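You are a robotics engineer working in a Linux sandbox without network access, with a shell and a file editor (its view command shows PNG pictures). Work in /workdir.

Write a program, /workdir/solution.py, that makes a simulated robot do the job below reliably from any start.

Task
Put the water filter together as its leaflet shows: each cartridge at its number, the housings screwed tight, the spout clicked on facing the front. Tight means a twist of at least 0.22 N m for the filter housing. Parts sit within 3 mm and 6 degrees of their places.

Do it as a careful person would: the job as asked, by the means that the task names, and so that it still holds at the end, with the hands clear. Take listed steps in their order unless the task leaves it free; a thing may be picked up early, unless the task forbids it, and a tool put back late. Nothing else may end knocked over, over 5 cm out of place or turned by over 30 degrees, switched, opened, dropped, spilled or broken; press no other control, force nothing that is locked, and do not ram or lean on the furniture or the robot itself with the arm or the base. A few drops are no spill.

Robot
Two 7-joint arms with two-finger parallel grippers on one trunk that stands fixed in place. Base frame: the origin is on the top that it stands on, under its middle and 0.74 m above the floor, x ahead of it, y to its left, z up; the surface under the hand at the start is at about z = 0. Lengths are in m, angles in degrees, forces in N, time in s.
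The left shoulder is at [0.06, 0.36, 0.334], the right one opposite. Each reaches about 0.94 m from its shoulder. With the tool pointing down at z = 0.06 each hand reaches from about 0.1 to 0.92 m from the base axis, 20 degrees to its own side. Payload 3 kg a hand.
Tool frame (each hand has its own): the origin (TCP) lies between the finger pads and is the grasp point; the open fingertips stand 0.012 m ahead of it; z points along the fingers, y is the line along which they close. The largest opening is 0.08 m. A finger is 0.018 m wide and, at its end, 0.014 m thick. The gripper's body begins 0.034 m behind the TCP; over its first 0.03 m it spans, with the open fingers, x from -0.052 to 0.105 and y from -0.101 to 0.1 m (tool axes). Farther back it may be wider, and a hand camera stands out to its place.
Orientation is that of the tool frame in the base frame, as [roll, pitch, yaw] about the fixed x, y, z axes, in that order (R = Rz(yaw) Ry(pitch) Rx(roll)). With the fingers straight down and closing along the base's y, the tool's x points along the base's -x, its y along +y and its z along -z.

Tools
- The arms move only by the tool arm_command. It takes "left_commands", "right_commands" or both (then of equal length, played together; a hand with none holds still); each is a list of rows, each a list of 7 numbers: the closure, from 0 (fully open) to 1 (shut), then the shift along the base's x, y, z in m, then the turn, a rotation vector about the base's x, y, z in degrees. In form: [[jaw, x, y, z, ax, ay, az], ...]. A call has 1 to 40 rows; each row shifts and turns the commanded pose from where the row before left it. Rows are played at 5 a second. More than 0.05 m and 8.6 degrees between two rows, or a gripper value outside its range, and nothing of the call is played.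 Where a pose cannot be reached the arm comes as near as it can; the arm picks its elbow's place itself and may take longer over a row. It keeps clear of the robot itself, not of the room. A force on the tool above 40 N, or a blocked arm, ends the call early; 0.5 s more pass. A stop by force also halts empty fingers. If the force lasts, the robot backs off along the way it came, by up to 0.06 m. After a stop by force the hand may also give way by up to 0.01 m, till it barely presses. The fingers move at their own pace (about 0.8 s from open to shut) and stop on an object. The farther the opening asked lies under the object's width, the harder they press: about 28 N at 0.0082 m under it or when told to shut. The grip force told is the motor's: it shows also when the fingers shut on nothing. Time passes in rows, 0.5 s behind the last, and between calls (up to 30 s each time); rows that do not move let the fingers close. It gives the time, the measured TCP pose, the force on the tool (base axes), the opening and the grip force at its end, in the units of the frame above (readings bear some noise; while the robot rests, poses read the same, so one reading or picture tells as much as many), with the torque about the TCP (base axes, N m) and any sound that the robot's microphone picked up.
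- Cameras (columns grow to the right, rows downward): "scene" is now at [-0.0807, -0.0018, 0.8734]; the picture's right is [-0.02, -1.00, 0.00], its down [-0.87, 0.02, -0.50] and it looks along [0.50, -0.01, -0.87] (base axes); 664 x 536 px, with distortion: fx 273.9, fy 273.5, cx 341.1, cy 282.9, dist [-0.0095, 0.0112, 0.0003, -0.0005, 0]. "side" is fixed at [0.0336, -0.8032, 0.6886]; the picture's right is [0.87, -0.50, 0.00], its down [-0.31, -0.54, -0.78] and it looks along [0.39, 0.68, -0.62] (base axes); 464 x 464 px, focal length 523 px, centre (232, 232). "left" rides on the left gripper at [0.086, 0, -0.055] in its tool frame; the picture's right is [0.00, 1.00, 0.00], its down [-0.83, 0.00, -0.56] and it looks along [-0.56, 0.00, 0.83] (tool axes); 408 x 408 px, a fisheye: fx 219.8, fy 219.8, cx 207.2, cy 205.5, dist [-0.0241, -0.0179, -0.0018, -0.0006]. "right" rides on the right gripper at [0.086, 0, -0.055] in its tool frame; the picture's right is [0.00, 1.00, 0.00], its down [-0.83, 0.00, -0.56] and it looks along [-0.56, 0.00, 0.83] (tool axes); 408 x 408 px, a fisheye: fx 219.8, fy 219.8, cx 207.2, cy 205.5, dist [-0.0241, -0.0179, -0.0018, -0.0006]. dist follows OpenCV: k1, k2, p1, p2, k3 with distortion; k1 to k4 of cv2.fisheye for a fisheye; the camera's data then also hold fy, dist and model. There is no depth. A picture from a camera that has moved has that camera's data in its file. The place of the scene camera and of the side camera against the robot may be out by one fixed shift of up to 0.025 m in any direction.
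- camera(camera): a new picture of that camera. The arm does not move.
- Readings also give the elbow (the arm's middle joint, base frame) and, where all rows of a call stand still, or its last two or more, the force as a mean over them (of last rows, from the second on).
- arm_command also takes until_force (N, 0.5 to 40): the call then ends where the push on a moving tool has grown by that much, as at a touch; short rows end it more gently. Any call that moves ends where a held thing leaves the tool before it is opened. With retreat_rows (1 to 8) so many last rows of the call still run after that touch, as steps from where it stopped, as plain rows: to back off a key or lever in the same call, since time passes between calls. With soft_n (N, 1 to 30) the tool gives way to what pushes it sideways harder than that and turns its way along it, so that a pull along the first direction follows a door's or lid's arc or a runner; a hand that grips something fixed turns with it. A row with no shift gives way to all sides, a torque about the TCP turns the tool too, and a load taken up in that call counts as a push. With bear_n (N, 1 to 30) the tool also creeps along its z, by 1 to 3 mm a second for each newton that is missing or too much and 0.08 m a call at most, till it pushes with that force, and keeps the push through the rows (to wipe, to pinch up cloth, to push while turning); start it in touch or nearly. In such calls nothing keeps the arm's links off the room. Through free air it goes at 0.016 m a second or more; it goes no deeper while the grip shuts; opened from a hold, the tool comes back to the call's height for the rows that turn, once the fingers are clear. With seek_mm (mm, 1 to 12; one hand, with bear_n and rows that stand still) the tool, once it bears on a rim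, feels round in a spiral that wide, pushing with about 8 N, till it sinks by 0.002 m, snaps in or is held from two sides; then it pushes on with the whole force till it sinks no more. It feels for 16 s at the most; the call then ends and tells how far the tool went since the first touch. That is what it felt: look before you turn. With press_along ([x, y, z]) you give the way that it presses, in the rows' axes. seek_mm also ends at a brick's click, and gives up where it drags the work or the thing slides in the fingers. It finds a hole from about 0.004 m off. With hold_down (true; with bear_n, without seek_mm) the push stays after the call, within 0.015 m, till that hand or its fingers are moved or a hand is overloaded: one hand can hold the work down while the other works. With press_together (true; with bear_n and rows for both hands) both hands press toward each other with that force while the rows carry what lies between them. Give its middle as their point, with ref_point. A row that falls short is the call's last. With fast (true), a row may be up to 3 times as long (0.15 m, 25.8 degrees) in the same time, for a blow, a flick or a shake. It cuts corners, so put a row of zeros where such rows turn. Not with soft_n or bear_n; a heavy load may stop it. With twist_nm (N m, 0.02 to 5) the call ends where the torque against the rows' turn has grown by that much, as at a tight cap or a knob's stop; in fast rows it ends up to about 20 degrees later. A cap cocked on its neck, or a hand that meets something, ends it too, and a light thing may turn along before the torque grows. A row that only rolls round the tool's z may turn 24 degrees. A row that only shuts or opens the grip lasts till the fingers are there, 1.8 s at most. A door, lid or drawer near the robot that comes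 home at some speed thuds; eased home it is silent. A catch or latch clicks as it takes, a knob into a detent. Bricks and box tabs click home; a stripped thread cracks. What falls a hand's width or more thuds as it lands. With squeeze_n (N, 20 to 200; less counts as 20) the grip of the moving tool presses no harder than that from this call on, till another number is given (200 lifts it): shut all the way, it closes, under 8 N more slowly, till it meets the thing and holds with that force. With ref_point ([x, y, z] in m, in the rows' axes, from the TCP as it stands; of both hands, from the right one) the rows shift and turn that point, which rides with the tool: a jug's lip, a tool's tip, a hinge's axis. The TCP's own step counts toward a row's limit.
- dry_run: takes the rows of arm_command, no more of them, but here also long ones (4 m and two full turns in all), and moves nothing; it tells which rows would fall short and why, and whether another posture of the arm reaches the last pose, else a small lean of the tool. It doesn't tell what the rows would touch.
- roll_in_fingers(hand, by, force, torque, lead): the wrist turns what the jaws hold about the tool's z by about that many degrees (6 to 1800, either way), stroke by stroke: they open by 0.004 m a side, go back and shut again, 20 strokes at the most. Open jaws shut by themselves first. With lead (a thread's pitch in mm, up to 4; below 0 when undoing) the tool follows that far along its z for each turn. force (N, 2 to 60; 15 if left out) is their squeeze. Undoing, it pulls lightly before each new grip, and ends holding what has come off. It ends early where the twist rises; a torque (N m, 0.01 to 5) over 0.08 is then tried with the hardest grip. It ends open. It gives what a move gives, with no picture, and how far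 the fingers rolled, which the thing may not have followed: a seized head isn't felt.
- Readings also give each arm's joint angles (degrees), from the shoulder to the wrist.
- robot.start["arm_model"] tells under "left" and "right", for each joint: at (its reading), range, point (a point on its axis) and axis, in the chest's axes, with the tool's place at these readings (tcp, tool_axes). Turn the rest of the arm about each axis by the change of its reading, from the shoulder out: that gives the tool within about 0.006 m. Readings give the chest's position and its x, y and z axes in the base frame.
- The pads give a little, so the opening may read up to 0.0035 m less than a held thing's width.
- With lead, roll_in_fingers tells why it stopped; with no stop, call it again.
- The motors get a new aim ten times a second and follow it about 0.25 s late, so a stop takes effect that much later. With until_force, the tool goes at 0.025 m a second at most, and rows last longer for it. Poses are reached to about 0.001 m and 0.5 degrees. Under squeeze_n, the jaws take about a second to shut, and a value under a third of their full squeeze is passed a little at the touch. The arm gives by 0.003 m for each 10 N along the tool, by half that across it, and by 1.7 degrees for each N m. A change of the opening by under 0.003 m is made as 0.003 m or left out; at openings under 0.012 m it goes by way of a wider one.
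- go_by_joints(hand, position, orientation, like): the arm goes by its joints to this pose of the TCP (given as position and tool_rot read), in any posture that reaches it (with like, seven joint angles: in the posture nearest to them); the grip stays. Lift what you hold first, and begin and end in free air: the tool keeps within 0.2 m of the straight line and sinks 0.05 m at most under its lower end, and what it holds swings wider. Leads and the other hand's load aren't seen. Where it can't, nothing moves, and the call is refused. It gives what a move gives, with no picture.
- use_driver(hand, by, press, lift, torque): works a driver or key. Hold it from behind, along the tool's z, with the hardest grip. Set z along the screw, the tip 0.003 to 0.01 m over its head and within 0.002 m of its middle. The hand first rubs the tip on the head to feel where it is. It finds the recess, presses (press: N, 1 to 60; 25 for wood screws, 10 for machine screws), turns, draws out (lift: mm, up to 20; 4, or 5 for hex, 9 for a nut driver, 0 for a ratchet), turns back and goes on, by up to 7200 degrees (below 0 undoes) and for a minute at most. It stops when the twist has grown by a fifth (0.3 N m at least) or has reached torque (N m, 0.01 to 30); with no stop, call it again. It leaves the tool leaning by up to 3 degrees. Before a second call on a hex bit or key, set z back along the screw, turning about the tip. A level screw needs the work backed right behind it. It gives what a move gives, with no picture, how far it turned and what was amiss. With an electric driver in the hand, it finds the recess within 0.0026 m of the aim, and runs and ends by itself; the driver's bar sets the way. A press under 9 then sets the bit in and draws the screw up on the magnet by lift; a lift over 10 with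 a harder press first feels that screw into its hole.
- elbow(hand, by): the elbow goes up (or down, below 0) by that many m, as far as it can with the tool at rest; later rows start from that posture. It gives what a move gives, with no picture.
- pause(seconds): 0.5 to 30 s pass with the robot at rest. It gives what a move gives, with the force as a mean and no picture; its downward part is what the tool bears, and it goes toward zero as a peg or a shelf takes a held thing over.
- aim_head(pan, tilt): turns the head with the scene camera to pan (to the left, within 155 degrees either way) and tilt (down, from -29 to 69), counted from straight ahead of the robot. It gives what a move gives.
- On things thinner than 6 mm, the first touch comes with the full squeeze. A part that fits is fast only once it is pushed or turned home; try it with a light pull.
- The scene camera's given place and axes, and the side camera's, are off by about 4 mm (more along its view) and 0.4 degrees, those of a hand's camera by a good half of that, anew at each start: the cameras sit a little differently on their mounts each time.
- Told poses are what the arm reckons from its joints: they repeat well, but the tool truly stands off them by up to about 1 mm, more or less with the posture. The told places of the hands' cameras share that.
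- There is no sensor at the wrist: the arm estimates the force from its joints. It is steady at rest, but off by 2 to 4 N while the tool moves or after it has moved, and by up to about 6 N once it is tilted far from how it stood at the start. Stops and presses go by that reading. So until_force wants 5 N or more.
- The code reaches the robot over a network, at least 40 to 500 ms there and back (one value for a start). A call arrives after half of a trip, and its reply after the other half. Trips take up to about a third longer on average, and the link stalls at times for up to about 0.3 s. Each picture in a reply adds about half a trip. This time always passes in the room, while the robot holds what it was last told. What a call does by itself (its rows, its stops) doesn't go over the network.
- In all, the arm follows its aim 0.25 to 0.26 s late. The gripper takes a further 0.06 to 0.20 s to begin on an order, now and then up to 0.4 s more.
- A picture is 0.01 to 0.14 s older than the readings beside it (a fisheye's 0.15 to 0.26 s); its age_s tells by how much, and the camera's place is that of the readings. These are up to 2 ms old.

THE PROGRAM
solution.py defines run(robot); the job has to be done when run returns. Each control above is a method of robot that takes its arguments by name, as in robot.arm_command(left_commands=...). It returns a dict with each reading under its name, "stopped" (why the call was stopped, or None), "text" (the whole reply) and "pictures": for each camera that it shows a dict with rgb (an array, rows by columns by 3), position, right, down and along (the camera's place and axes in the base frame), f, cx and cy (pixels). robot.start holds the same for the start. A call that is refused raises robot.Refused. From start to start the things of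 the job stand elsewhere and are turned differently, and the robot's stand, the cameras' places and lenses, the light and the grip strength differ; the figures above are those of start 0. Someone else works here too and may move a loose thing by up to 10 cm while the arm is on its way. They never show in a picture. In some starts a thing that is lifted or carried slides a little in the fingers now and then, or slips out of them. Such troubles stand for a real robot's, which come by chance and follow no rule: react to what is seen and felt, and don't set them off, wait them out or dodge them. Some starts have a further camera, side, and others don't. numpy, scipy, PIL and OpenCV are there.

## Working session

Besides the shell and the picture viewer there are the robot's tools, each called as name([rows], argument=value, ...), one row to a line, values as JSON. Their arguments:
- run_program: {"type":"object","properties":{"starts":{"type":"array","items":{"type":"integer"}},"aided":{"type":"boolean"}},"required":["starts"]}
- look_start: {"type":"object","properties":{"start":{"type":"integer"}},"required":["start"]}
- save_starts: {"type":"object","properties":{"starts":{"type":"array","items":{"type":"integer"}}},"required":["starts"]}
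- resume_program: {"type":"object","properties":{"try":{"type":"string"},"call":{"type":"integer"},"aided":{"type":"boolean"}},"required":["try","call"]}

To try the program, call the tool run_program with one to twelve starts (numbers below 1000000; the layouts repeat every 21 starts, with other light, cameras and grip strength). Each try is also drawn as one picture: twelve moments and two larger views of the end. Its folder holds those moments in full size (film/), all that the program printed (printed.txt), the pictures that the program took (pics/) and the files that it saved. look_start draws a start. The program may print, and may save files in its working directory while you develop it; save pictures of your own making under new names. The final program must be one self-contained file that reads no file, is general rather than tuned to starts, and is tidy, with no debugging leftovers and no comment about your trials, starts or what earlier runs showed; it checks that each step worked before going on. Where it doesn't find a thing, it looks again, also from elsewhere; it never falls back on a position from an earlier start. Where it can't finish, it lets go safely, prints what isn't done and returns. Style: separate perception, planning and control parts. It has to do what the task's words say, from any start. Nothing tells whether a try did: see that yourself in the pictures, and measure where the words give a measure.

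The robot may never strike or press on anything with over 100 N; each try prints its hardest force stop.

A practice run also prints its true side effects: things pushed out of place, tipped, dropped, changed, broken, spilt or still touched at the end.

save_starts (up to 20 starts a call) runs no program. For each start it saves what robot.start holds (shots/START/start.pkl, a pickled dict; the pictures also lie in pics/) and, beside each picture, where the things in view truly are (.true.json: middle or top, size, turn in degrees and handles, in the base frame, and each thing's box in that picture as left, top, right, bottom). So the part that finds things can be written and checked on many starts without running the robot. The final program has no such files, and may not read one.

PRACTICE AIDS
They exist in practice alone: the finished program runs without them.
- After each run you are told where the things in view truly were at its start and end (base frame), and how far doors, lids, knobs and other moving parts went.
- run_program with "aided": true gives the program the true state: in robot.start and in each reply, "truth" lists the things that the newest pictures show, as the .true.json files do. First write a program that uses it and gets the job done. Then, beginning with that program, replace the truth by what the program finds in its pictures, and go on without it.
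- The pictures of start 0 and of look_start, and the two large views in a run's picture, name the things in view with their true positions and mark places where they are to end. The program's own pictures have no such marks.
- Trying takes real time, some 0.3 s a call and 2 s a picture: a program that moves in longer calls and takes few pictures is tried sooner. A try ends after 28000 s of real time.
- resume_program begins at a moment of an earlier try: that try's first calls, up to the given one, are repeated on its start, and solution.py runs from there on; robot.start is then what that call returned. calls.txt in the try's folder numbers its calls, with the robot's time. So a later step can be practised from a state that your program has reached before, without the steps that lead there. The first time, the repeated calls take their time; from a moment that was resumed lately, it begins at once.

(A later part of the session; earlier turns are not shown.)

```bash
cd /workdir; cat src/g_job.py; cat dev/q34.py; cat dev/drop.py; cat dev/wrap.py; cat build.sh
```

```text
# ======================================================================================
# The job
# ======================================================================================

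ATTEMPTS = 10
PUSH = 32
TIGHT, SCREW_PACE = 0.42, 6
FREE_TURN, MOST_TURN, WIND_UP = 360 * THREAD_LENGTH / THREAD_PITCH - 10, 1500, 35
HEIGHT_TOLERANCE, PLACE_TOLERANCE = 0.0018, 0.003


class Assembly:
    """Fills the seats one after the other, in the leaflet's order."""

    def __init__(self, robot):
        self.crew = Crew(robot)
        self.scene, self.planner = self.crew.scene, self.crew.planner
        self.done, self.in_doubt, self.turned = [], True, dict.fromkeys(SEATS, 0.0)

    def carry_out(self):
        for hand in self.crew.hands.values():
            hand.glide(shift(0, 0, max(0.38 - hand.pose[2, 3], 0)) @ hand.pose, BRISK)
        for seat in SEATS:
            self.complete(seat)
            self.done.append(seat)

    def complete(self, seat):
        self.planner.barred.clear()
        for attempt in range(1, ATTEMPTS + 1):
            try:
                if self.in_doubt:
                    self.crew.survey()
                    self.in_doubt = False
                self.bring(seat)
                self.secure(seat)
                return
            except Setback as setback:
                print(f"{seat.name}: {setback}")
                dropped = self.crew.recover(setback)
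                self.in_doubt |= dropped or isinstance(setback, Lost) or attempt % 3 == 0
                if not isinstance(setback, Barred):
                    self.planner.barred.clear()
        raise Setback(f"{seat.name} could not be fitted")

    def bring(self, seat):
        """Gets a part onto its seat, by way of the table where one grip does not serve or a neighbour is in the way."""
        crew = self.crew
        for _ in range(6):
            if seat in self.scene.filled:
                return None
            if not crew.hand.load:
                reach = self.planner.next_pick(seat)
                if not reach.grip:
                    crew.shove(reach)
                    continue
                crew.pick_up(reach)
            reach, seated = self.planner.next_place(crew.hand.name, seat)
            if seated:
                return self.insert(seat, reach)
            crew.set_down(reach)
        raise Setback("the part could not be got into a grip that serves")

    def insert(self, seat, reach):
        crew = self.crew
        crew.begin(reach)
        hand, crew.link.sounds = crew.hand, ""
        for clearance in (0.02, 0.0005 if seat.kind is RING else 0.004):
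            view = crew.look()
            crew.check_load(view)
            self.scene.track_base(view, crew.held())
            above = hand.tool_for(shift(0, 0, seat.entry + clearance) @ self.scene.place_of(seat))
            hand.glide(above, STEADY if clearance > 0.01 else 0.005)
        hand.settle(above, hand.load.pose[:3, 3], 0.0005, tries=12)
        if seat.kind is RING:
            crew.drop_ring()
        else:
            self.lower(seat)
            hand.let_go(grip_opening(seat.kind))
        self.scene.filled.append(seat)
        self.turned[seat] = 0.0
        hand.withdraw()

    def lower(self, seat):
        """Lowers the held part until it bears, feeling round where it catches on a rim, and pushes it home."""
        hand = self.crew.hand
        rest = self.scene.place_of(seat)[2, 3] + THREAD_LENGTH * (seat.kind is HOUSING)

        def height():
            return hand.carried.pose[2, 3] - rest

        entered = min(0.012, 0.55 * seat.entry)
        for _ in range(3):
            if height() > max(entered, seat.entry - 0.008):
                hand.feel_down(height() - seat.entry + 0.012, 9)
            if 0.012 < height() < seat.entry - 0.008:
                hand.feel_down(height() - 0.008, 12, 0.005)
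            if height() < entered:
                hand.feel_down(height() + 0.005, 9)
                break
            hand.wait(5, bear_n=12, seek_mm=4, press_along=[0, 0, -1])
        if not hand.grips(seat.kind):
            raise Setback("the part has left the fingers")
        if height() > entered:
            raise Setback("the part does not go on")
        if seat.kind is not HOUSING and not self.clicked:
            hand.feel_down(height() + 0.012, PUSH - 9)

    @property
    def clicked(self):
        return "snap" in self.crew.link.sounds

    def inspect(self, seat):
        """The part on a seat, with its pose in the seat's frame."""
        crew, middle = self.crew, carry(self.scene.place_of(seat), seat.kind.middle)
        ahead = carry(inverse(crew.hand.pose), middle)
        if length(ahead[:2]) > 0.06 or not 0 < ahead[2] < 0.22:
            tools = [(shift(middle + 0.09 * Z) @ spin @ pointing_down(0), 0) for spin in SPINS]
            crew.begin(self.planner.best_of_both(bare_reaches(tools, FULL_OPENING, 0.05)))
        view = crew.look()
        self.scene.track_base(view)
        part = self.scene.inspect(seat, [view])
        if not part:
            self.give_up(seat)
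        return part

    def secure(self, seat):
        """Checks a part that has been let go on its seat, and works on it until it is home."""
        {RING: self.flatten, HOUSING: self.tighten, SPOUT: self.click_on}.get(seat.kind, self.press)(seat)

    def give_up(self, seat):
        self.scene.filled.remove(seat)
        self.scene.fallen.add(seat.kind)
        raise Lost("the part is not on its seat")

    def flatten(self, seat):
        ring = self.inspect(seat)
        for attempt in range(5):
            down = self.smooth(seat, ring, wipe=ring.lean > 14 and attempt % 3 < 2)
            ring = self.inspect(seat)
            if down and ring.lean < 4.5:
                return
        raise Setback("the ring does not lie flat")

    def smooth(self, seat, ring, wipe):
        """Pushes a cocked ring down with a finger on either side of the neck, one of them over its raised side.

        Where that side is caught on the neck's rim, the finger first wipes it outward. Tells whether both got down.
        """
        crew, place, wide = self.crew, self.scene.place_of(seat), 0.0455
        raised = heading(-(place @ ring.pose)[:2, 2])
        tools = [(shift(place[:3, 3] + 0.042 * Z) @ pointing_down(raised + 90 + half + off), 4 * abs(off))
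                 for half in (0, 180) for off in (0, 15, -15, 30, -30)]
        crew.begin(self.planner.best_of_both(bare_reaches(tools, wide, 0.08)))
        hand, above = crew.hand, crew.reach.tool
        hand.open_to(0.036 if wipe else wide)
        hand.glide(above)
        hand.settle(above)
        if wipe:
            hand.feel_down(0.013, 6)
            hand.play([np.r_[-0.001 * Z, 0, 0, 0]])
            hand.open_to(wide)
        for stroke in range(8):
            depth = hand.pose[2, 3] - place[2, 3] - 0.0185
            if depth < 0.0015:
                break
            twist = step_between(hand.pose, above @ turn(Z, 12 * (-1) ** stroke))[3:] @ hand.pose[:3, 2]
            hand.roll(twist, min(depth, 0.006), 5, until_force=14)
        hand.withdraw()
        return depth < 0.0015

    def gauge(self, seat, push):
        """By how much a part stands too high, felt with the shut fingertips; a high one is first pushed down."""
        crew, top = self.crew, carry(self.scene.place_of(seat), seat.kind.height * Z)
        hover = min(seat.entry, 0.016) + 0.004
        tools = [(shift(top + hover * Z) @ spin @ pointing_down(0) @ shift(0, 0, -PAD_TIP), 0) for spin in SPINS]
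        reach = self.planner.best_of_both(bare_reaches(tools, 0.0, 0.03))
        crew.begin(reach)
        hand = crew.hand
        hand.open_to(0.0)
        hand.glide(reach.tool, 0.005, until_force=9)
        touched = hand.feel_down(hover + 0.005, 7)
        if touched and (push or hand.pose[2, 3] - PAD_TIP - top[2] > HEIGHT_TOLERANCE):
            hand.feel_down(0.03, 33)
        excess = hand.pose[2, 3] - PAD_TIP - top[2]
        hand.withdraw()
        if not touched or excess < -0.0035:
            self.give_up(seat)
        return excess

    def press(self, seat):
        if self.gauge(seat, push=False) > PLACE_TOLERANCE:
            raise Setback("the part does not go home")

    def click_on(self, seat):
        if not self.clicked and self.gauge(seat, push=True) > HEIGHT_TOLERANCE:
            raise Setback("the spout does not click on")
        if abs(heading(self.inspect(seat).pose[:2, 0])) > 6:
            raise Setback("the spout does not face the front")

    def tighten(self, seat):
        tight = self.screw(seat)
        if self.gauge(seat, push=False) > HEIGHT_TOLERANCE or not tight:
            raise Setback("the housing is not down and tight")

    def screw(self, seat):
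        """Screws a housing down stroke by stroke, the last bit by feel, and tells whether it was left tight."""
        crew, opening = self.crew, grip_width(HOUSING) + 0.011
        grip_point = carry(seat.pose, (HOUSING.height - 0.01) * Z)
        reach, stroke = self.planner.screwing(carry(self.scene.base.pose, grip_point), opening)
        crew.begin(reach)
        hand = crew.hand
        hand.open_to(opening)
        hand.glide(shift(0, 0, 0.035) @ reach.tool)
        self.scene.track_base(crew.look())
        tool = frame(carry(self.scene.base.pose, grip_point), reach.tool[:3, :3])
        hand.glide(tool, 0.005, until_force=9)
        stroke, tight, free = min(stroke, SCREW_PACE * (MOST_ROWS - 1)), False, True
        for _ in range(int(MOST_TURN / stroke) + 1):
            hand.settle(tool)
            start = hand.pose, hand.joints
            tight = self.turn_housing(seat, stroke, opening)
            free = hand.let_go(opening)
            if tight or not free:
                break
            hand.roll(-hand.rolled_since(*start), hand.pose[2, 3] - tool[2, 3])
        free &= hand.slip_off()
        hand.withdraw()
        return tight and free

    def turn_housing(self, seat, stroke, opening):
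        """One stroke: brisk while the thread is known to run free, then by feel. Tells whether the housing got tight."""
        hand, slack = self.crew.hand, self.crew.hand.twist
        hand.clamp(SQUEEZE)
        if not hand.grips(HOUSING):
            hand.open_to(opening)
            raise Setback("the fingers missed the housing")
        start, left = (hand.pose, hand.joints), FREE_TURN - self.turned[seat]
        degrees = min(stroke, left if left > -2 * WIND_UP else stroke)
        stopped = degrees > 0 and hand.roll(degrees, THREAD_PITCH * degrees / 360, SCREW_PACE, twist_nm=0.45)
        tight = bool(stopped or degrees < stroke) and hand.wind_up(slack, TIGHT, WIND_UP)
        self.turned[seat] = FREE_TURN if tight else self.turned[seat] + hand.rolled_since(*start)
        return tight

    def finish(self):
        """Puts down whatever is still held and clears the table of both arms."""
        crew = self.crew
        for _ in range(3):
            try:
                if crew.hand.load:
                    crew.set_down(self.planner.next_place(crew.hand.name, None)[0])
                for name in (crew.hand.name,) + HANDS:
                    crew.park(name)
                return
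            except Setback as setback:
                print(f"Clearing up: {setback}")
                crew.recover(setback)


def run(robot):
    assembly = Assembly(robot)
    try:
        assembly.carry_out()
    except Setback as setback:
        print(f"Stopped: {setback}")
    assembly.finish()
    left = [seat.name for seat in SEATS if seat not in assembly.done]
    print("Not done: " + ", ".join(left) if left else "The water filter is put together.")
import sys; A=sys.argv[1:]; sys.argv=sys.argv[:1]
exec(open('/workdir/dev/plan_run.py').read())
for a in A:
    run,t,name=a.split(':'); run='runs/'+run; R=Run(run); i0=look_at(R,float(t)); idx=R.tagged('survey',R.by[i0]['survey']); del R
    R,sc,H,P=setup(run,idx[-1]); kind=KINDS[name.replace('_',' ')]; sc.fallen={kind}; sc.find_parts([R.view(i) for i in idx],[])
    mine=[p for p in sc.loose if p.kind is kind]; part=max(mine,key=lambda p:p.lean); sc.loose=[p for p in sc.loose if p.kind is not kind or p is part]
    seat=[s for s in SEATS if s not in sc.filled and s.kind is kind][0]
    print(a,'in base',carry(inverse(sc.base.pose),part.middle)*1e3,'lean %.0f head %.0f'%(part.lean,heading(part.pose[:2,2])))
    for k in range(4):
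        t0=time.time()
        try: r=P.next_pick(seat)
        except Setback as e: print('  ',e); break
        if not r.grip: print('   shove',sh(r),'from part',(r.tool[:3,3]-part.middle)*1e3,'way',r.way_out*1e3,'%.0fs'%(time.time()-t0)); break
        h=H[r.hand]; h.joints=r.joints; sc.loose.remove(r.part); h.load=Thing(r.part.kind,inverse(r.grip.tool))
        try: p,seated=P.next_place(r.hand,seat)
        except Setback as e: print('  ',sh(r),e); break
        print('  ',r.part.kind.name,sh(r),'->',sh(p),'seated' if seated else 'lean %.0f'%Thing(kind,p.target).lean,'%.0fs'%(time.time()-t0)); h.load=None; h.joints=P.parking[r.hand]
        if seated: break
        sc.loose.append(Thing(r.part.kind,p.target)); part=sc.loose[-1]; P.failed.append(p)
    del R


# ---------------------------------------------------------------- practice only: lets parts fall on purpose
_D = dict(phase=None, done=set(), seat=None, rng=None)
_trace(Crew, 'shove')
def _fall(hand, way, pace):
    way = unit(way) * pace; shut = hand.closure; wide = float(np.clip(1 - (hand.gap + 0.018) / FULL_OPENING, 0, 1))
    at = hand.carried.middle; kind = hand.load.kind.name
    hand.link.call('arm_command', **{hand.name + '_commands': [[c, *map(float, way), 0, 0, 0] for c in (wide, wide, wide)]})
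    hand.wait(3); hand.closure = wide; hand.wait(3); hand.closure = shut; hand.wait()
    print('DROP', _D['phase'], kind, 'at', at * 1e3); _D['phase'] = None
    raise Setback('dropped on purpose')
_glide, _hop, _complete = Hand.glide, Hand.hop, Assembly.complete
def _glide2(s, goal, pace=STEADY, **o):
    way = goal[:3, 3] - s.pose[:3, 3]
    if s.load and (_D['phase'] == 'lift' and way[2] > 0.1 or _D['phase'] == 'down' and way[2] < -0.03 and _S['stack'][-1].startswith('insert')):
        share = _D['rng'].uniform(0.15, 0.8) if way[2] > 0 else _D['rng'].uniform(0, 1 - 0.03 / length(way))
        _glide(s, stepped(s.pose, share * step_between(s.pose, goal)), pace); _fall(s, way, min(pace, 0.008 if way[2] < 0 else 1))
    _glide(s, goal, pace, **o)
def _hop2(s, joints, splits=2):
    if s.load and _D['phase'] == 'travel':
        if effort(s.joints, joints) > LONGEST_HOP and _D['rng'].random() < 0.5: _hop(s, (s.joints + joints) / 2)
        phase, _D['phase'] = _D['phase'], None
        _hop(s, s.joints + _D['rng'].uniform(0.2, 0.8) * (joints - s.joints)); _D['phase'] = phase
        _fall(s, (s.arm.tool_poses(joints)[0][:3, 3] - s.pose[:3, 3]) * (1, 1, 0), 0.012)
    _hop(s, joints, splits)
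def _complete2(s, seat):
    if _D['rng'] is None: _D['rng'] = np.random.default_rng(int(abs(s.crew.hands['left'].pose[:3, 3] @ (1e4, 3e4, 7e4))) + _SEED)
    _D['phase'] = _D['rng'].choice(['lift', 'travel', 'down'], p=(0.4, 0.35, 0.25))
    try: _complete(s, seat)
    except Setback as e:
        print('SKIP', seat.name, e); s.in_doubt = True; _D['phase'] = None
        if s.crew.hand.load: s.finish()
        if seat not in s.scene.filled: s.scene.filled.append(seat)
Hand.glide, Hand.hop, Assembly.complete = _glide2, _hop2, _complete2
ATTEMPTS, _SEED = 6, 0


# ---------------------------------------------------------------- development wrapper
import pickle, time, builtins, traceback, sys
np.set_printoptions(precision=1, suppress=True, linewidth=200)
_S = dict(t=0.0, truth={}, depth=0, log=None, record=[])
def print(*a, **k):
    builtins.print('%6.1f' % _S['t'], ' ' * _S['depth'], *a, file=_S['log'], flush=True)
_NAMES = {'ring': 'sealing', 'cartridge 1': 'sediment', 'cartridge 2': 'carbon', 'cartridge 3': 'block', 'cap': 'end cap', 'housing': 'housing', 'spout': 'spout', 'base': 'base', 'rest': 'rest', 'leaflet': 'leaflet'}
def _centre(t):
    if t.kind is SPOUT: return carry(t.pose, np.array([-0.0245, 0, 0.0315]))
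    if t.kind is BASE: return carry(t.pose, np.array([0, -0.0152, 0.03]))
    return t.middle
def _vs(t):
    c = [x for x in _S['truth'] if _NAMES[t.kind.name] in x['name']]
    s = '%s at %s lean %.1f' % (t.kind.name, _centre(t) * 1e3, t.lean) + ('' if t.kind.symmetric else ' yaw %.1f' % heading(t.pose[:2, 0]))
    if not c: return s
    x = min(c, key=lambda x: length(np.array(x['centre']) - _centre(t)))
    return s + ' | err %s true tilt %s' % ((_centre(t) - x['centre']) * 1e3, x['tilt']) + ('' if t.kind.symmetric else ' yaw %s' % ((x['yaw'] + 270) % 360 - 180))
class _Recorder:
    def __init__(s, robot):
        s._r = robot; s.Refused = robot.Refused; s.start = {k: v for k, v in robot.start.items() if k != 'truth'}
        _S['truth'] = robot.start.get('truth') or []; _S['record'].append(('start', None, robot.start))
    def __getattr__(s, name):
        def call(**k):
            try: rep = getattr(s._r, name)(**k)
            except s.Refused as e:
                _S['record'].append((name, k, str(e))); print('!! refused', name, e); raise
            _S['record'].append((name, k, rep)); _S['t'] = rep.get('time_s', _S['t'])
            if rep.get('truth'): _S['truth'] = rep['truth']
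            h = k.get('hand') or k.get('camera') or ('left' if 'left_commands' in k else 'right')
            ex = {a: v for a, v in rep.items() if not a.startswith(('stop', 'left_', 'right_', 'chest', 'head', 'left j', 'right j')) and a not in ('text', 'truth', 'pictures', 'time_s', 'arm_model') and v is not None}
            if name == 'dry_run':
                if 'every row is in reach' not in rep['text']: print('!! dry', rep['text'][:300])
            elif name == 'camera': print('. #%d cam' % (len(_S['record']) - 1), h[0])
            else:
                rows = k.get(h + '_commands'); opts = {a: v for a, v in k.items() if a not in ('hand', 'position', 'like', 'orientation', h + '_commands')}
                d = '' if rows is None else '%d x %s' % (len(rows), np.sum(rows, 0)[1:] * [1e3, 1e3, 1e3, 1, 1, 1])
                print('. #%d' % (len(_S['record']) - 1), name[:3], h[0], d, opts or '', '->', np.array(rep[h + '_position']) * 1e3, np.array(rep[h + '_tool_rot']), 'F', np.array(rep[h + '_ft_force']), 'Mz', rep[h + '_moment'][2], 'gap %.1f' % (rep[h + '_finger_gap'] * 1e3), rep[h + '_grip_force'], ('STOP ' + rep['stopped'][:110]) if rep['stopped'] else '', ex or '')
            return {a: v for a, v in rep.items() if a != 'truth'}
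        return call
def _short(a):
    if isinstance(a, Seat): return a.name
    if isinstance(a, Thing): return _vs(a)
    if isinstance(a, Reach): return '<%s %s tilt %.0f yaw %.0f cost %.0f q %s>' % (a.hand, a.tool[:3, 3] * 1e3, angle_between(-a.tool[:3, 2], Z) * np.sign(a.tool[2, 0] + 1e-9), heading(-a.tool[:2, 0]), a.cost, None if a.joints is None else a.joints.round())
    if isinstance(a, tuple): return ' '.join(_short(x) for x in a)
    if isinstance(a, (str, bool, int, float, np.integer)): return str(a)
    return ''
def _trace(cls, name, after=None):
    f = getattr(cls, name)
    def g(self, *a, **k):
        t0 = time.process_time()
        if not after: print('>', name, _short(a[:1] if name in ('smooth', 'press') else a))
        _S['depth'] += 1; _S['stack'].append(name + ' ' + (a[0].name if a and isinstance(a[0], Seat) else a[0].part.kind.name if a and isinstance(a[0], Reach) and a[0].part else ''))
        try: r = f(self, *a, **k)
        finally: _S['depth'] -= 1; _S['stack'].pop()
        if after: print('=', name, after(self, a, r), '(%.1fs)' % (time.process_time() - t0))
        return r
    setattr(cls, name, g)
for _c, _ns in ((Assembly, 'complete insert lower secure smooth screw finish'), (Crew, 'survey pick_up set_down recover')):
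    for _n in _ns.split(): _trace(_c, _n)
for _n in ('next_pick', 'next_place', 'screwing'): _trace(Planner, _n, lambda s, a, r: _short(r))
_trace(Scene, 'find_parts', lambda s, a, r: '\n' + '\n'.join('          ' + _vs(t) for t in [s.base] + s.fixtures + s.loose))
_trace(Assembly, 'gauge', lambda s, a, r: '%.1f' % (r * 1e3))
_trace(Scene, 'calibrate', lambda s, a, r: str(a[0].error * [1e3, 1e3, 1e3, 10, 10, 10]))
_trace(Scene, 'track', lambda s, a, r: _vs(a[0]))
_trace(Scene, 'track_base', lambda s, a, r: _vs(s.base))
_trace(Scene, 'inspect', lambda s, a, r: 'None' if r is None else 'off %s ' % ((r.middle - r.kind.middle) * 1e3) + _vs(Thing(r.kind, s.place_of(a[0]) @ r.pose)))
_trace(Crew, 'check_load', lambda s, a, r: 'in tool %s %s ' % (s.hand.load.middle * 1e3, np.degrees(s.hand.load.pose[:2, 2])) + _vs(s.hand.carried))
_S['looks'] = []; _S['stack'] = []
_look = Crew.look
def _look2(s, ignored=()):
    v = _look(s, ignored); pack = lambda ts: [(t.kind.name, t.pose.copy()) for t in ts]
    _S['looks'].append(dict(index=len(_S['record']) - 1, hand=s.hand.name, tool=s.hand.pose, body=np.vstack([h.body() for h in s.hands.values()] + [POST_BALLS, *map(load_balls, ignored)]),
        error=s.cameras[s.hand.name].error.copy(), base=pack([s.scene.base] if s.scene.base else []), fixtures=pack(s.scene.fixtures), loose=pack(s.scene.loose), held=pack(s.held()),
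        filled=[SEATS.index(x) for x in s.scene.filled], stack=list(_S['stack']), survey=s.surveys, readings={k: v for k, v in s.link.reading.items() if k.startswith(HANDS)}))
    return v
Crew.look = _look2
_run = run
def run(robot):
    _S['log'] = _S['log'] or open('log.txt', 'w')
    try: _run(_Recorder(robot))
    except BaseException: print(traceback.format_exc())
    finally:
        if _S['log'] is not sys.stdout: pickle.dump((_S['record'], _S['looks']), open('record.pkl', 'wb'))
#!/bin/bash
cd /workdir; cat src/[a-z]_*.py "$@" > solution.py; python -m py_compile solution.py && wc -l solution.py
```

```bash
cd /workdir; sed -n 1,300p src/d_perception.py
```

```text
# ======================================================================================
# Perception
# ======================================================================================

LENS_LIMIT, FAR = 1.02, 1.5
WORK_AREA = Block((-0.1, -0.76, -0.01), (0.8, 0.72, 0.01))
TABLE_AROUND_BASE = Block((-0.4, -0.67, -0.01), (0.43, 0.62, 0.01))
# Hue and saturation of each colour in the plane of (red - green, green - blue), and the width in hue.
HUES = {"red": (10, 0.15, 0.33, 22), "orange": (55, 0.36, 0.48, 22), "wood": (42, 0.08, 0.2, 20),
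        "green": (140, 0.15, 0.35, 30), "blue": (-130, 0.2, 0.4, 30), "glass": (-130, 0.05, 0.15, 35)}
# The saturations between which a pale colour fades out.
PALE = {"white": (0.25, 0.15), "black": (0.25, 0.15), "steel": (0.25, 0.15), "wood": (0.56, 0.44)}
CELL = 0.004
LEAST_MERIT, SURE_MERIT, BEYOND_DOUBT = 0.15, 0.25, 0.6
CAMERA_SPREAD = (0.003, 0.003, 0.004, 0.4, 0.4, 0.4)
ON_TABLE = (0.03, 0.03, 1e-5, 1e-3, 1e-3, 30.0)
AT_REST = (0.005, 0.005, 1e-5, 1e-3, 1e-3, 10.0)
ASKEW = (0.006, 0.006, 0.004, 12.0, 12.0, 12.0)
PROPPED = (0.003, 0.003, 0.001, 3.0, 3.0, 3.0)
BASE_AT_REST = (0.002, 0.002, 1e-5, 1e-3, 1e-3, 0.5)
ON_SEAT = (0.0007, 0.0007, 0.005, 5.0, 5.0, 10.0)
IN_HAND = (0.002, 0.0003, 0.002, 0.3, 2.0, 10.0)
RING_IN_HAND = (0.002, 0.0001, 1e-5, 4.0, 4.0, 0.1)
SLIDES = [np.eye(4), shift(0, 0, -0.005), shift(0.005, 0, 0), shift(-0.005, 0, 0), turn(Y, 8), turn(Y, -8)]
RING_SLIDES = [np.eye(4), shift(0.005, 0, 0), shift(-0.005, 0, 0), turn(Y, 12), turn(Y, -12), turn(X, 12), turn(X, -12)]
SEARCH_ORDER = [HOUSING, CAP, RING, CARTRIDGES[1], CARTRIDGES[2], CARTRIDGES[0], SPOUT]


def on_table(spots, known):
    """Which spots of the table's plane lie on the table; the first of the known things is the base."""
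    x, y, _ = TABLE_AROUND_BASE.middle + (known[0].pose[:3, 3] if known else WORK_AREA.middle)
    return (np.abs(spots[..., 0] - x) < TABLE_AROUND_BASE.half[0]) & (np.abs(spots[..., 1] - y) < TABLE_AROUND_BASE.half[1])


class Camera:
    """A fisheye on a hand. Its error against the told place is a shift and a rotation vector."""

    def __init__(self, picture):
        self.focal, self.centre = np.array([picture["f"], picture["fy"]]), np.array([picture["cx"], picture["cy"]])
        self.bend = np.poly1d([value for k in picture["dist"][3::-1] for value in (k, 0)] + [1, 0])
        self.error = np.zeros(6)
        rows, columns = picture["rgb"].shape[:2]
        offsets = (np.dstack(np.meshgrid(np.arange(columns), np.arange(rows))) - self.centre) / self.focal
        angles = np.linspace(0, 1.35, 100)
        angle = np.interp(length(offsets), self.bend(angles), angles)[..., None]
        self.rays = np.dstack([unit(offsets) * np.sin(angle), np.cos(angle)]).astype(np.float32)
        self.lit = length(offsets) < LENS_LIMIT

    def project(self, points):
        aside = np.hypot(points[..., 0], points[..., 1]) + 1e-9
        radius = self.bend(np.minimum(np.arctan2(aside, points[..., 2]), 1.35))
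        return self.centre + self.focal * points[..., :2] * (radius / aside)[..., None]


class View:
    """A picture, scaled so that the bare table is of value 1, and which of its pixels the robot hides."""

    def __init__(self, picture, camera, robot_balls, things):
        self.camera = camera
        self.told = frame(picture["position"], Rotation.from_matrix(
            np.transpose([picture["right"], picture["down"], picture["along"]])).as_matrix())
        self.range = self.range_up_to(robot_balls) * camera.lit
        self.open = self.range >= FAR
        rays = camera.rays @ self.pose[:3, :3].T
        self.ground = self.pose[:3, 3] + rays * self.pose[2, 3] / np.maximum(-rays[..., 2:], 1e-3)
        self.rgb = self.balanced(picture["rgb"].astype(np.float32) + 2, things)
        self.shares = {}

    @property
    def pose(self):
        return self.told @ shift(self.camera.error[:3]) @ turn(self.camera.error[3:])

    def project(self, points):
        return self.camera.project(carry(inverse(self.pose), points))

    @staticmethod
    def sample(image, pixels):
        flat = pixels.reshape(-1, pixels.shape[-2], 2).astype(np.float32)
        values = cv2.remap(image.astype(np.float32, copy=False), flat, None, cv2.INTER_LINEAR)
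        return values.reshape(pixels.shape[:-1] + image.shape[2:])

    def range_up_to(self, balls):
        """For each pixel, how far the line of sight runs before it meets one of the balls."""
        middles = carry(inverse(self.pose), balls[:, :3])
        ahead = (middles[:, 2] > -balls[:, 3]) & (length(middles) > balls[:, 3] + 0.02)
        middles, radii = middles[ahead].astype(np.float32), balls[ahead, 3].astype(np.float32)
        met = self.camera.rays[::2, ::2] @ unit(middles).T > np.cos(np.arcsin(radii / length(middles)) + 0.02)
        coarse = np.where(met, length(middles) - radii / 2, FAR).min(-1)
        return cv2.resize(coarse, self.camera.lit.shape[::-1], interpolation=cv2.INTER_NEAREST)

    def shows(self, points, others):
        """Which of the points neither the robot nor one of the other things hides."""
        ways = self.pose[:3, 3] - points
        shown = self.sample(self.range, self.project(points)) > length(ways)
        rays = points + unit(ways) * np.minimum(np.linspace(0.005, 0.16, 24)[:, None], length(ways))[..., None]
        for other in others:
            if shown.any() and length(points - other.middle).min() < 0.2 + other.kind.radius:
                shown[shown] = other.distance(rays[:, shown]).min(0) > 0.0015
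        return shown

    def covered(self, things, margin=3):
        mask = np.zeros(self.open.shape, np.uint8)
        for thing in things:
            corners = cv2.convexHull(self.project(carry(thing.pose, thing.kind.skin)).round().astype(np.int32))
            cv2.fillConvexPoly(mask, corners, 1)
            cv2.polylines(mask, [corners], True, 1, 2 * margin)
        return mask > 0

    def balanced(self, rgb, things):
        small = np.s_[1::4, 1::4]
        bare = on_table(self.ground[small], things) & (self.open & ~self.covered(things))[small]
        colours = cv2.blur(rgb, (4, 4))[small]
        table = typical = np.median(colours[bare if bare.sum() > 100 else self.open[small]], axis=0)
        for tolerance in (0.35, 0.25, 0.2):
            ratio = np.log(colours / table)
            plain = (bare & (np.abs(ratio.mean(-1)) < tolerance) & (np.ptp(ratio, axis=-1) < 0.15))[..., None]
            sums = cv2.GaussianBlur(np.dstack([colours * plain, plain]).astype(np.float32), (0, 0), 7)
            table = (sums[..., :3] + 0.02 * typical) / (sums[..., 3:] + 0.02)
        return rgb / cv2.resize(table.astype(np.float32), rgb.shape[1::-1])

    def share(self, colour):
        """For each pixel, from 0 to 1, how much it looks like that colour."""
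        if colour not in self.shares:
            rgb = cv2.GaussianBlur(self.rgb, (0, 0), 0.7)
            red, green, blue = np.moveaxis(rgb / np.maximum(rgb.max(-1, keepdims=True), 0.5), -1, 0)
            saturation, brightness = np.hypot(red - green, green - blue), rgb.mean(-1)
            if colour in HUES:
                hue, faint, full, width = HUES[colour]
                off = (np.degrees(np.arctan2(green - blue, red - green)) - hue + 180) % 360 - 180
                share = ramp(saturation, faint, full) * np.exp(-(off / width) ** 4)
            elif colour == "steel":
                disc = cv2.getStructuringElement(cv2.MORPH_ELLIPSE, (5, 5))
                contrast = ramp(cv2.morphologyEx(np.log(brightness), cv2.MORPH_GRADIENT, disc), 0.12, 0.4)
                sheen = np.maximum(ramp(cv2.blur(red - blue, (3, 3)), 0.02, 0.06), ramp(brightness, 1.15, 1.4))
                share = (contrast + sheen) / 2
            else:
                share = ramp(brightness, *((1.05, 1.5) if colour == "white" else (0.75, 0.5)))
            self.shares[colour] = share * ramp(saturation, *PALE[colour]) if colour in PALE else share
        return self.shares[colour]

    def evidence(self, colour, known):
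        """The share of a colour and a mask of the pixels that known things cannot account for, as two channels."""
        alike = [thing for thing in known if colour in PALE or thing.kind is LEAFLET
                 or thing.kind is not BASE and any(colour == shown for shown, _, _ in thing.kind.colours)]
        usable = self.open & on_table(self.ground, known) if colour in PALE else self.open | (self.share(colour) > 0.5)
        usable &= ~self.covered(alike)
        return np.dstack([self.share(colour) * usable, usable]).astype(np.float32)


def colour_score(thing, views, known):
    """How well the colours at a thing's place bear it out, and how much of it is in sight of the best view."""
    score, weights, sight = 0.0, 1e-6, np.zeros(len(views))
    for colour, points, weight in thing.kind.colours:
        placed = carry(thing.pose, points)
        found = np.array([view.shows(placed, known) @ view.sample(view.evidence(colour, known), view.project(placed))
                          for view in views]) / len(placed)
        score += weight * found[:, 0].sum()
        weights += max(weight, 0) * found[:, 1].sum()
        sight += max(weight, 0) * found[:, 1]
    return score / weights, sight.max() / thing.kind.weight


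def visible_edges(thing, view, others):
    """Points on the edges that a thing shows in a view, with their tangents, outward directions and tones."""
    edges, eye = thing.kind.edges, carry(inverse(thing.pose), view.pose[:3, 3])
    sight, tangents, radii = edges["point"] - eye, edges["tangent"], edges["radius"][:, None]
    square = sight - tangents * np.sum(sight * tangents, axis=1, keepdims=True)
    sine = np.minimum(radii / (length(square)[:, None] + 1e-9), 1)
    outward = unit(np.cross(sight, tangents)) * edges["side"][:, None]
    points = edges["point"] + radii * (outward * np.sqrt(1 - sine ** 2) - unit(square) * sine)
    sight, depths = unit(points - eye), np.geomspace(0.002, 0.11, 12)[:, None, None]
    beside = points + 0.0008 * outward
    free = nearest_surface(thing.kind.solids, beside - sight * depths[3:]).min(0) > -0.0003
    alone = nearest_surface(thing.kind.solids, beside + sight * np.vstack([depths, 0 * depths[:1]])).min(0) > 0
    shown = free & (alone | ~edges["silhouette"]) & (sine[:, 0] < 0.9)
    points = carry(thing.pose, points)
    if shown.any():
        shown[shown] = view.shows(points[shown], others)
    turned = thing.pose[:3, :3].T
    return points[shown], tangents[shown] @ turned, outward[shown] @ turned, edges["tone"][shown]


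def edge_offsets(view, pixels, normals, tones, reach):
    """How far along its normal each edge lies from where it was expected, in pixels, and how clear it is."""
    offsets = np.arange(-round(2 * reach) - 4, round(2 * reach) + 5) / 2
    sideways = normals[:, ::-1] * (1, -1)
    spots = pixels[:, None] + normals[:, None] * offsets[:, None]
    colours = np.mean([view.sample(view.rgb, spots + sideways[:, None] * side) for side in (-1, 0, 1)], axis=0)
    changes = (colours[:, :-2] - colours[:, 2:]) / (0.4 + 0.6 * colours[:, 1:-1].mean(-1, keepdims=True))
    changes = cv2.GaussianBlur(changes, (5, 1), 1.0)
    either_way = np.hypot(changes.mean(-1), 1.5 * (changes[..., 0] - changes[..., 2]))
    falls = np.where(tones.any(1)[:, None], np.einsum("nkc,nc->nk", changes, tones), either_way)
    before, here, after, offsets = falls[:, :-2], falls[:, 1:-1], falls[:, 2:], offsets[2:-2]
    peaks = np.where((here >= before) & (here > after), np.sqrt(ramp(here, 0.015, 0.3)), 0)
    best = np.arange(len(pixels)), np.argmax(peaks * np.exp(-0.7 * (offsets / reach) ** 2), axis=1)
    between = 0.5 * (before - after)[best] / np.minimum((before - 2 * here + after)[best], -1e-9)
    return offsets[best[1]] + 0.5 * np.clip(between, -1, 1), ramp(peaks[best], 0.1, 0.55)


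def fit(thing, views, others, spread, doubt=0.005, pivot=None, camera=None, stride=1):
    """Moves a thing until its edges match the pictures, and tells the share of them that do.

    `spread` is how freely it may shift along and turn about the pivot's axes, `doubt` how far off it may be at first.
    With `camera`, that camera's error is adjusted as well. A longer `stride` makes for a quick, rough fit.
    """
    thing, start, moved, support = Thing(thing.kind, thing.pose), thing.pose, np.zeros(6), 0.0
    pivot = shift(thing.middle) if pivot is None else pivot
    axes, stiffness = pivot[:3, :3], 1 / np.r_[spread, CAMERA_SPREAD] ** 2
    for narrowing in (1, 1, 0.7, 0.5, 0.35, 0.25, 0.15, 0.1)[::stride]:
        rows, misses, weights = [], [], []
        for view in views:
            points, tangents, outward, tones = visible_edges(thing, view, others)
            if not len(points):
                continue
            pixels, eye = view.project(points), view.pose
            slopes = np.stack([view.project(points + 1e-5 * axis) - pixels for axis in np.eye(3)], -1) / 1e-5
            normals = unit(np.einsum("npx,nx->np", slopes, tangents))[:, ::-1] * (1, -1)
            pulls = np.einsum("np,npx->nx", normals, slopes)
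            signs = np.sign(np.sum(pulls * outward, axis=1, keepdims=True))
            normals, pulls = normals * signs, pulls * signs
            reach = np.clip(narrowing * doubt * np.median(length(pulls)), 1.8, 16)
            offsets, clarity = edge_offsets(view, pixels, normals, tones, reach)
            of_thing = [pulls @ axes, np.radians(np.cross(points - carry(pivot, moved[:3]), pulls) @ axes)]
            of_camera = np.c_[-pulls @ eye[:3, :3], -np.radians(np.cross(points - eye[:3, 3], pulls) @ eye[:3, :3])]
            rows.append(np.hstack(of_thing + [of_camera * (view.camera is camera)]))
            misses.append(offsets)
            weights.append(np.c_[clarity, np.full(len(points), reach)])
        if not rows:
            break
        rows, misses, (clarity, reach) = np.vstack(rows), np.concatenate(misses), np.vstack(weights).T
        so_far, change = np.r_[moved, camera.error if camera else np.zeros(6)], np.zeros(12)
        for scale in (0.8, 0.5, 0.35):
            trust = clarity / (1 + ((misses - rows @ change) / (scale * reach)) ** 2) ** 2
            change = np.linalg.solve(rows.T @ (rows * trust[:, None]) + np.diag(stiffness),
                                     rows.T @ (trust * misses) - stiffness * so_far)
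        moved += change[:6]
        thing.pose = pivot @ shift(moved[:3]) @ turn(moved[3:]) @ inverse(pivot) @ start
        if camera:
            camera.error = camera.error + change[6:]
        support = np.sum(clarity * np.exp(-((misses - rows @ change) / 1.2) ** 2)) / max(len(misses), 24)
    return thing, support


class Sweep:
    """Searches a part of the table for things, by the colours that the views show at their would-be places."""

    def __init__(self, views, middle=None, radius=None):
        low, high = WORK_AREA.middle - WORK_AREA.half, WORK_AREA.middle + WORK_AREA.half
        if middle is not None:
            low, high = np.maximum(low, middle - radius - 0.07), np.minimum(high, middle + radius + 0.07)
        self.views, self.pixels = views, {}
        self.spots = np.stack(np.meshgrid(*(np.arange(low[i], high[i], CELL) for i in (0, 1)), [0.0], indexing="ij"), -1)[:, :, 0]
        self.wanted = np.ones(self.spots.shape[:2], bool) if middle is None else length((self.spots - middle)[..., :2]) < radius

    def layer(self, level, evidence):
        """The evidence of all views together on one level plane."""
        if level not in self.pixels:
            self.pixels[level] = [view.project(self.spots + level * CELL * Z).astype(np.float32) for view in self.views]
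        return sum(view.sample(image, pixels) for view, image, pixels in zip(self.views, evidence, self.pixels[level]))

    def scores(self, colours, stances, known):
        """For each stance and spot, how well the views agree with coloured points there."""
        evidence = {colour: [view.evidence(colour, known) for view in self.views] for colour, _, _ in colours}
        least_seen = 0.7 * np.sqrt(len(self.views)) * sum(max(weight, 0) for _, _, weight in colours)
        layers, maps, (rows, columns), margin = {}, [], self.wanted.shape, 65
        for stance in stances:
            found, seen = np.zeros((2, rows, columns), np.float32)
            for colour, points, weight in colours:
                for i, j, level in np.round(carry(stance, points) / CELL).astype(int) + (margin, margin, 0):
                    if (colour, level) not in layers:
                        layers[colour, level] = np.pad(np.moveaxis(self.layer(level, evidence[colour]), -1, 0),
                                                       ((0, 0), (margin, margin), (margin, margin)))
                    window = layers[colour, level][:, i:i + rows, j:j + columns] / len(points)
                    found += weight * window[0]
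                    seen += max(weight, 0) * window[1]
            maps.append(found / np.maximum(seen, least_seen))
        return np.array(maps) * (self.wanted & on_table(self.spots, known))

    def guesses(self, kind, stances, known, count):
        """The likeliest poses of a thing of that kind, no two of them alike."""
        scores = self.scores(kind.colours, stances, known)
        for index in np.argsort(-scores.max(0), axis=None)[:400]:
            i, j = np.unravel_index(index, self.wanted.shape)
            best = np.argmax(scores[:, i, j])
            if scores[best, i, j] > 0.15:
                guess = Thing(kind, shift(self.spots[i, j]) @ stances[best])
                scores[:, max(i - 3, 0):i + 4, max(j - 3, 0):j + 4] = 0
                if is_possible(guess, known):
                    yield guess
                    count -= 1
            if not count:
                return

    def leaning(self, kind, known):
        """Guesses for a thing that leans on something, around the place where its colour shows most."""
        (colour, points, _), heights = kind.colours[0], np.arange(0.01, 0.16, 0.008)
        blobs = self.scores([(colour, filling(0.012, -0.004, 0.004, 2), 1)], [shift(z * Z) for z in heights], known)
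        level, i, j = np.unravel_index(np.argmax(gaussian_filter(blobs ** 2, (1.5, 3, 3))), blobs.shape)
        near = Sweep(self.views, self.spots[i, j], 0.045)
        for attitudes in attitudes_of(kind):
```

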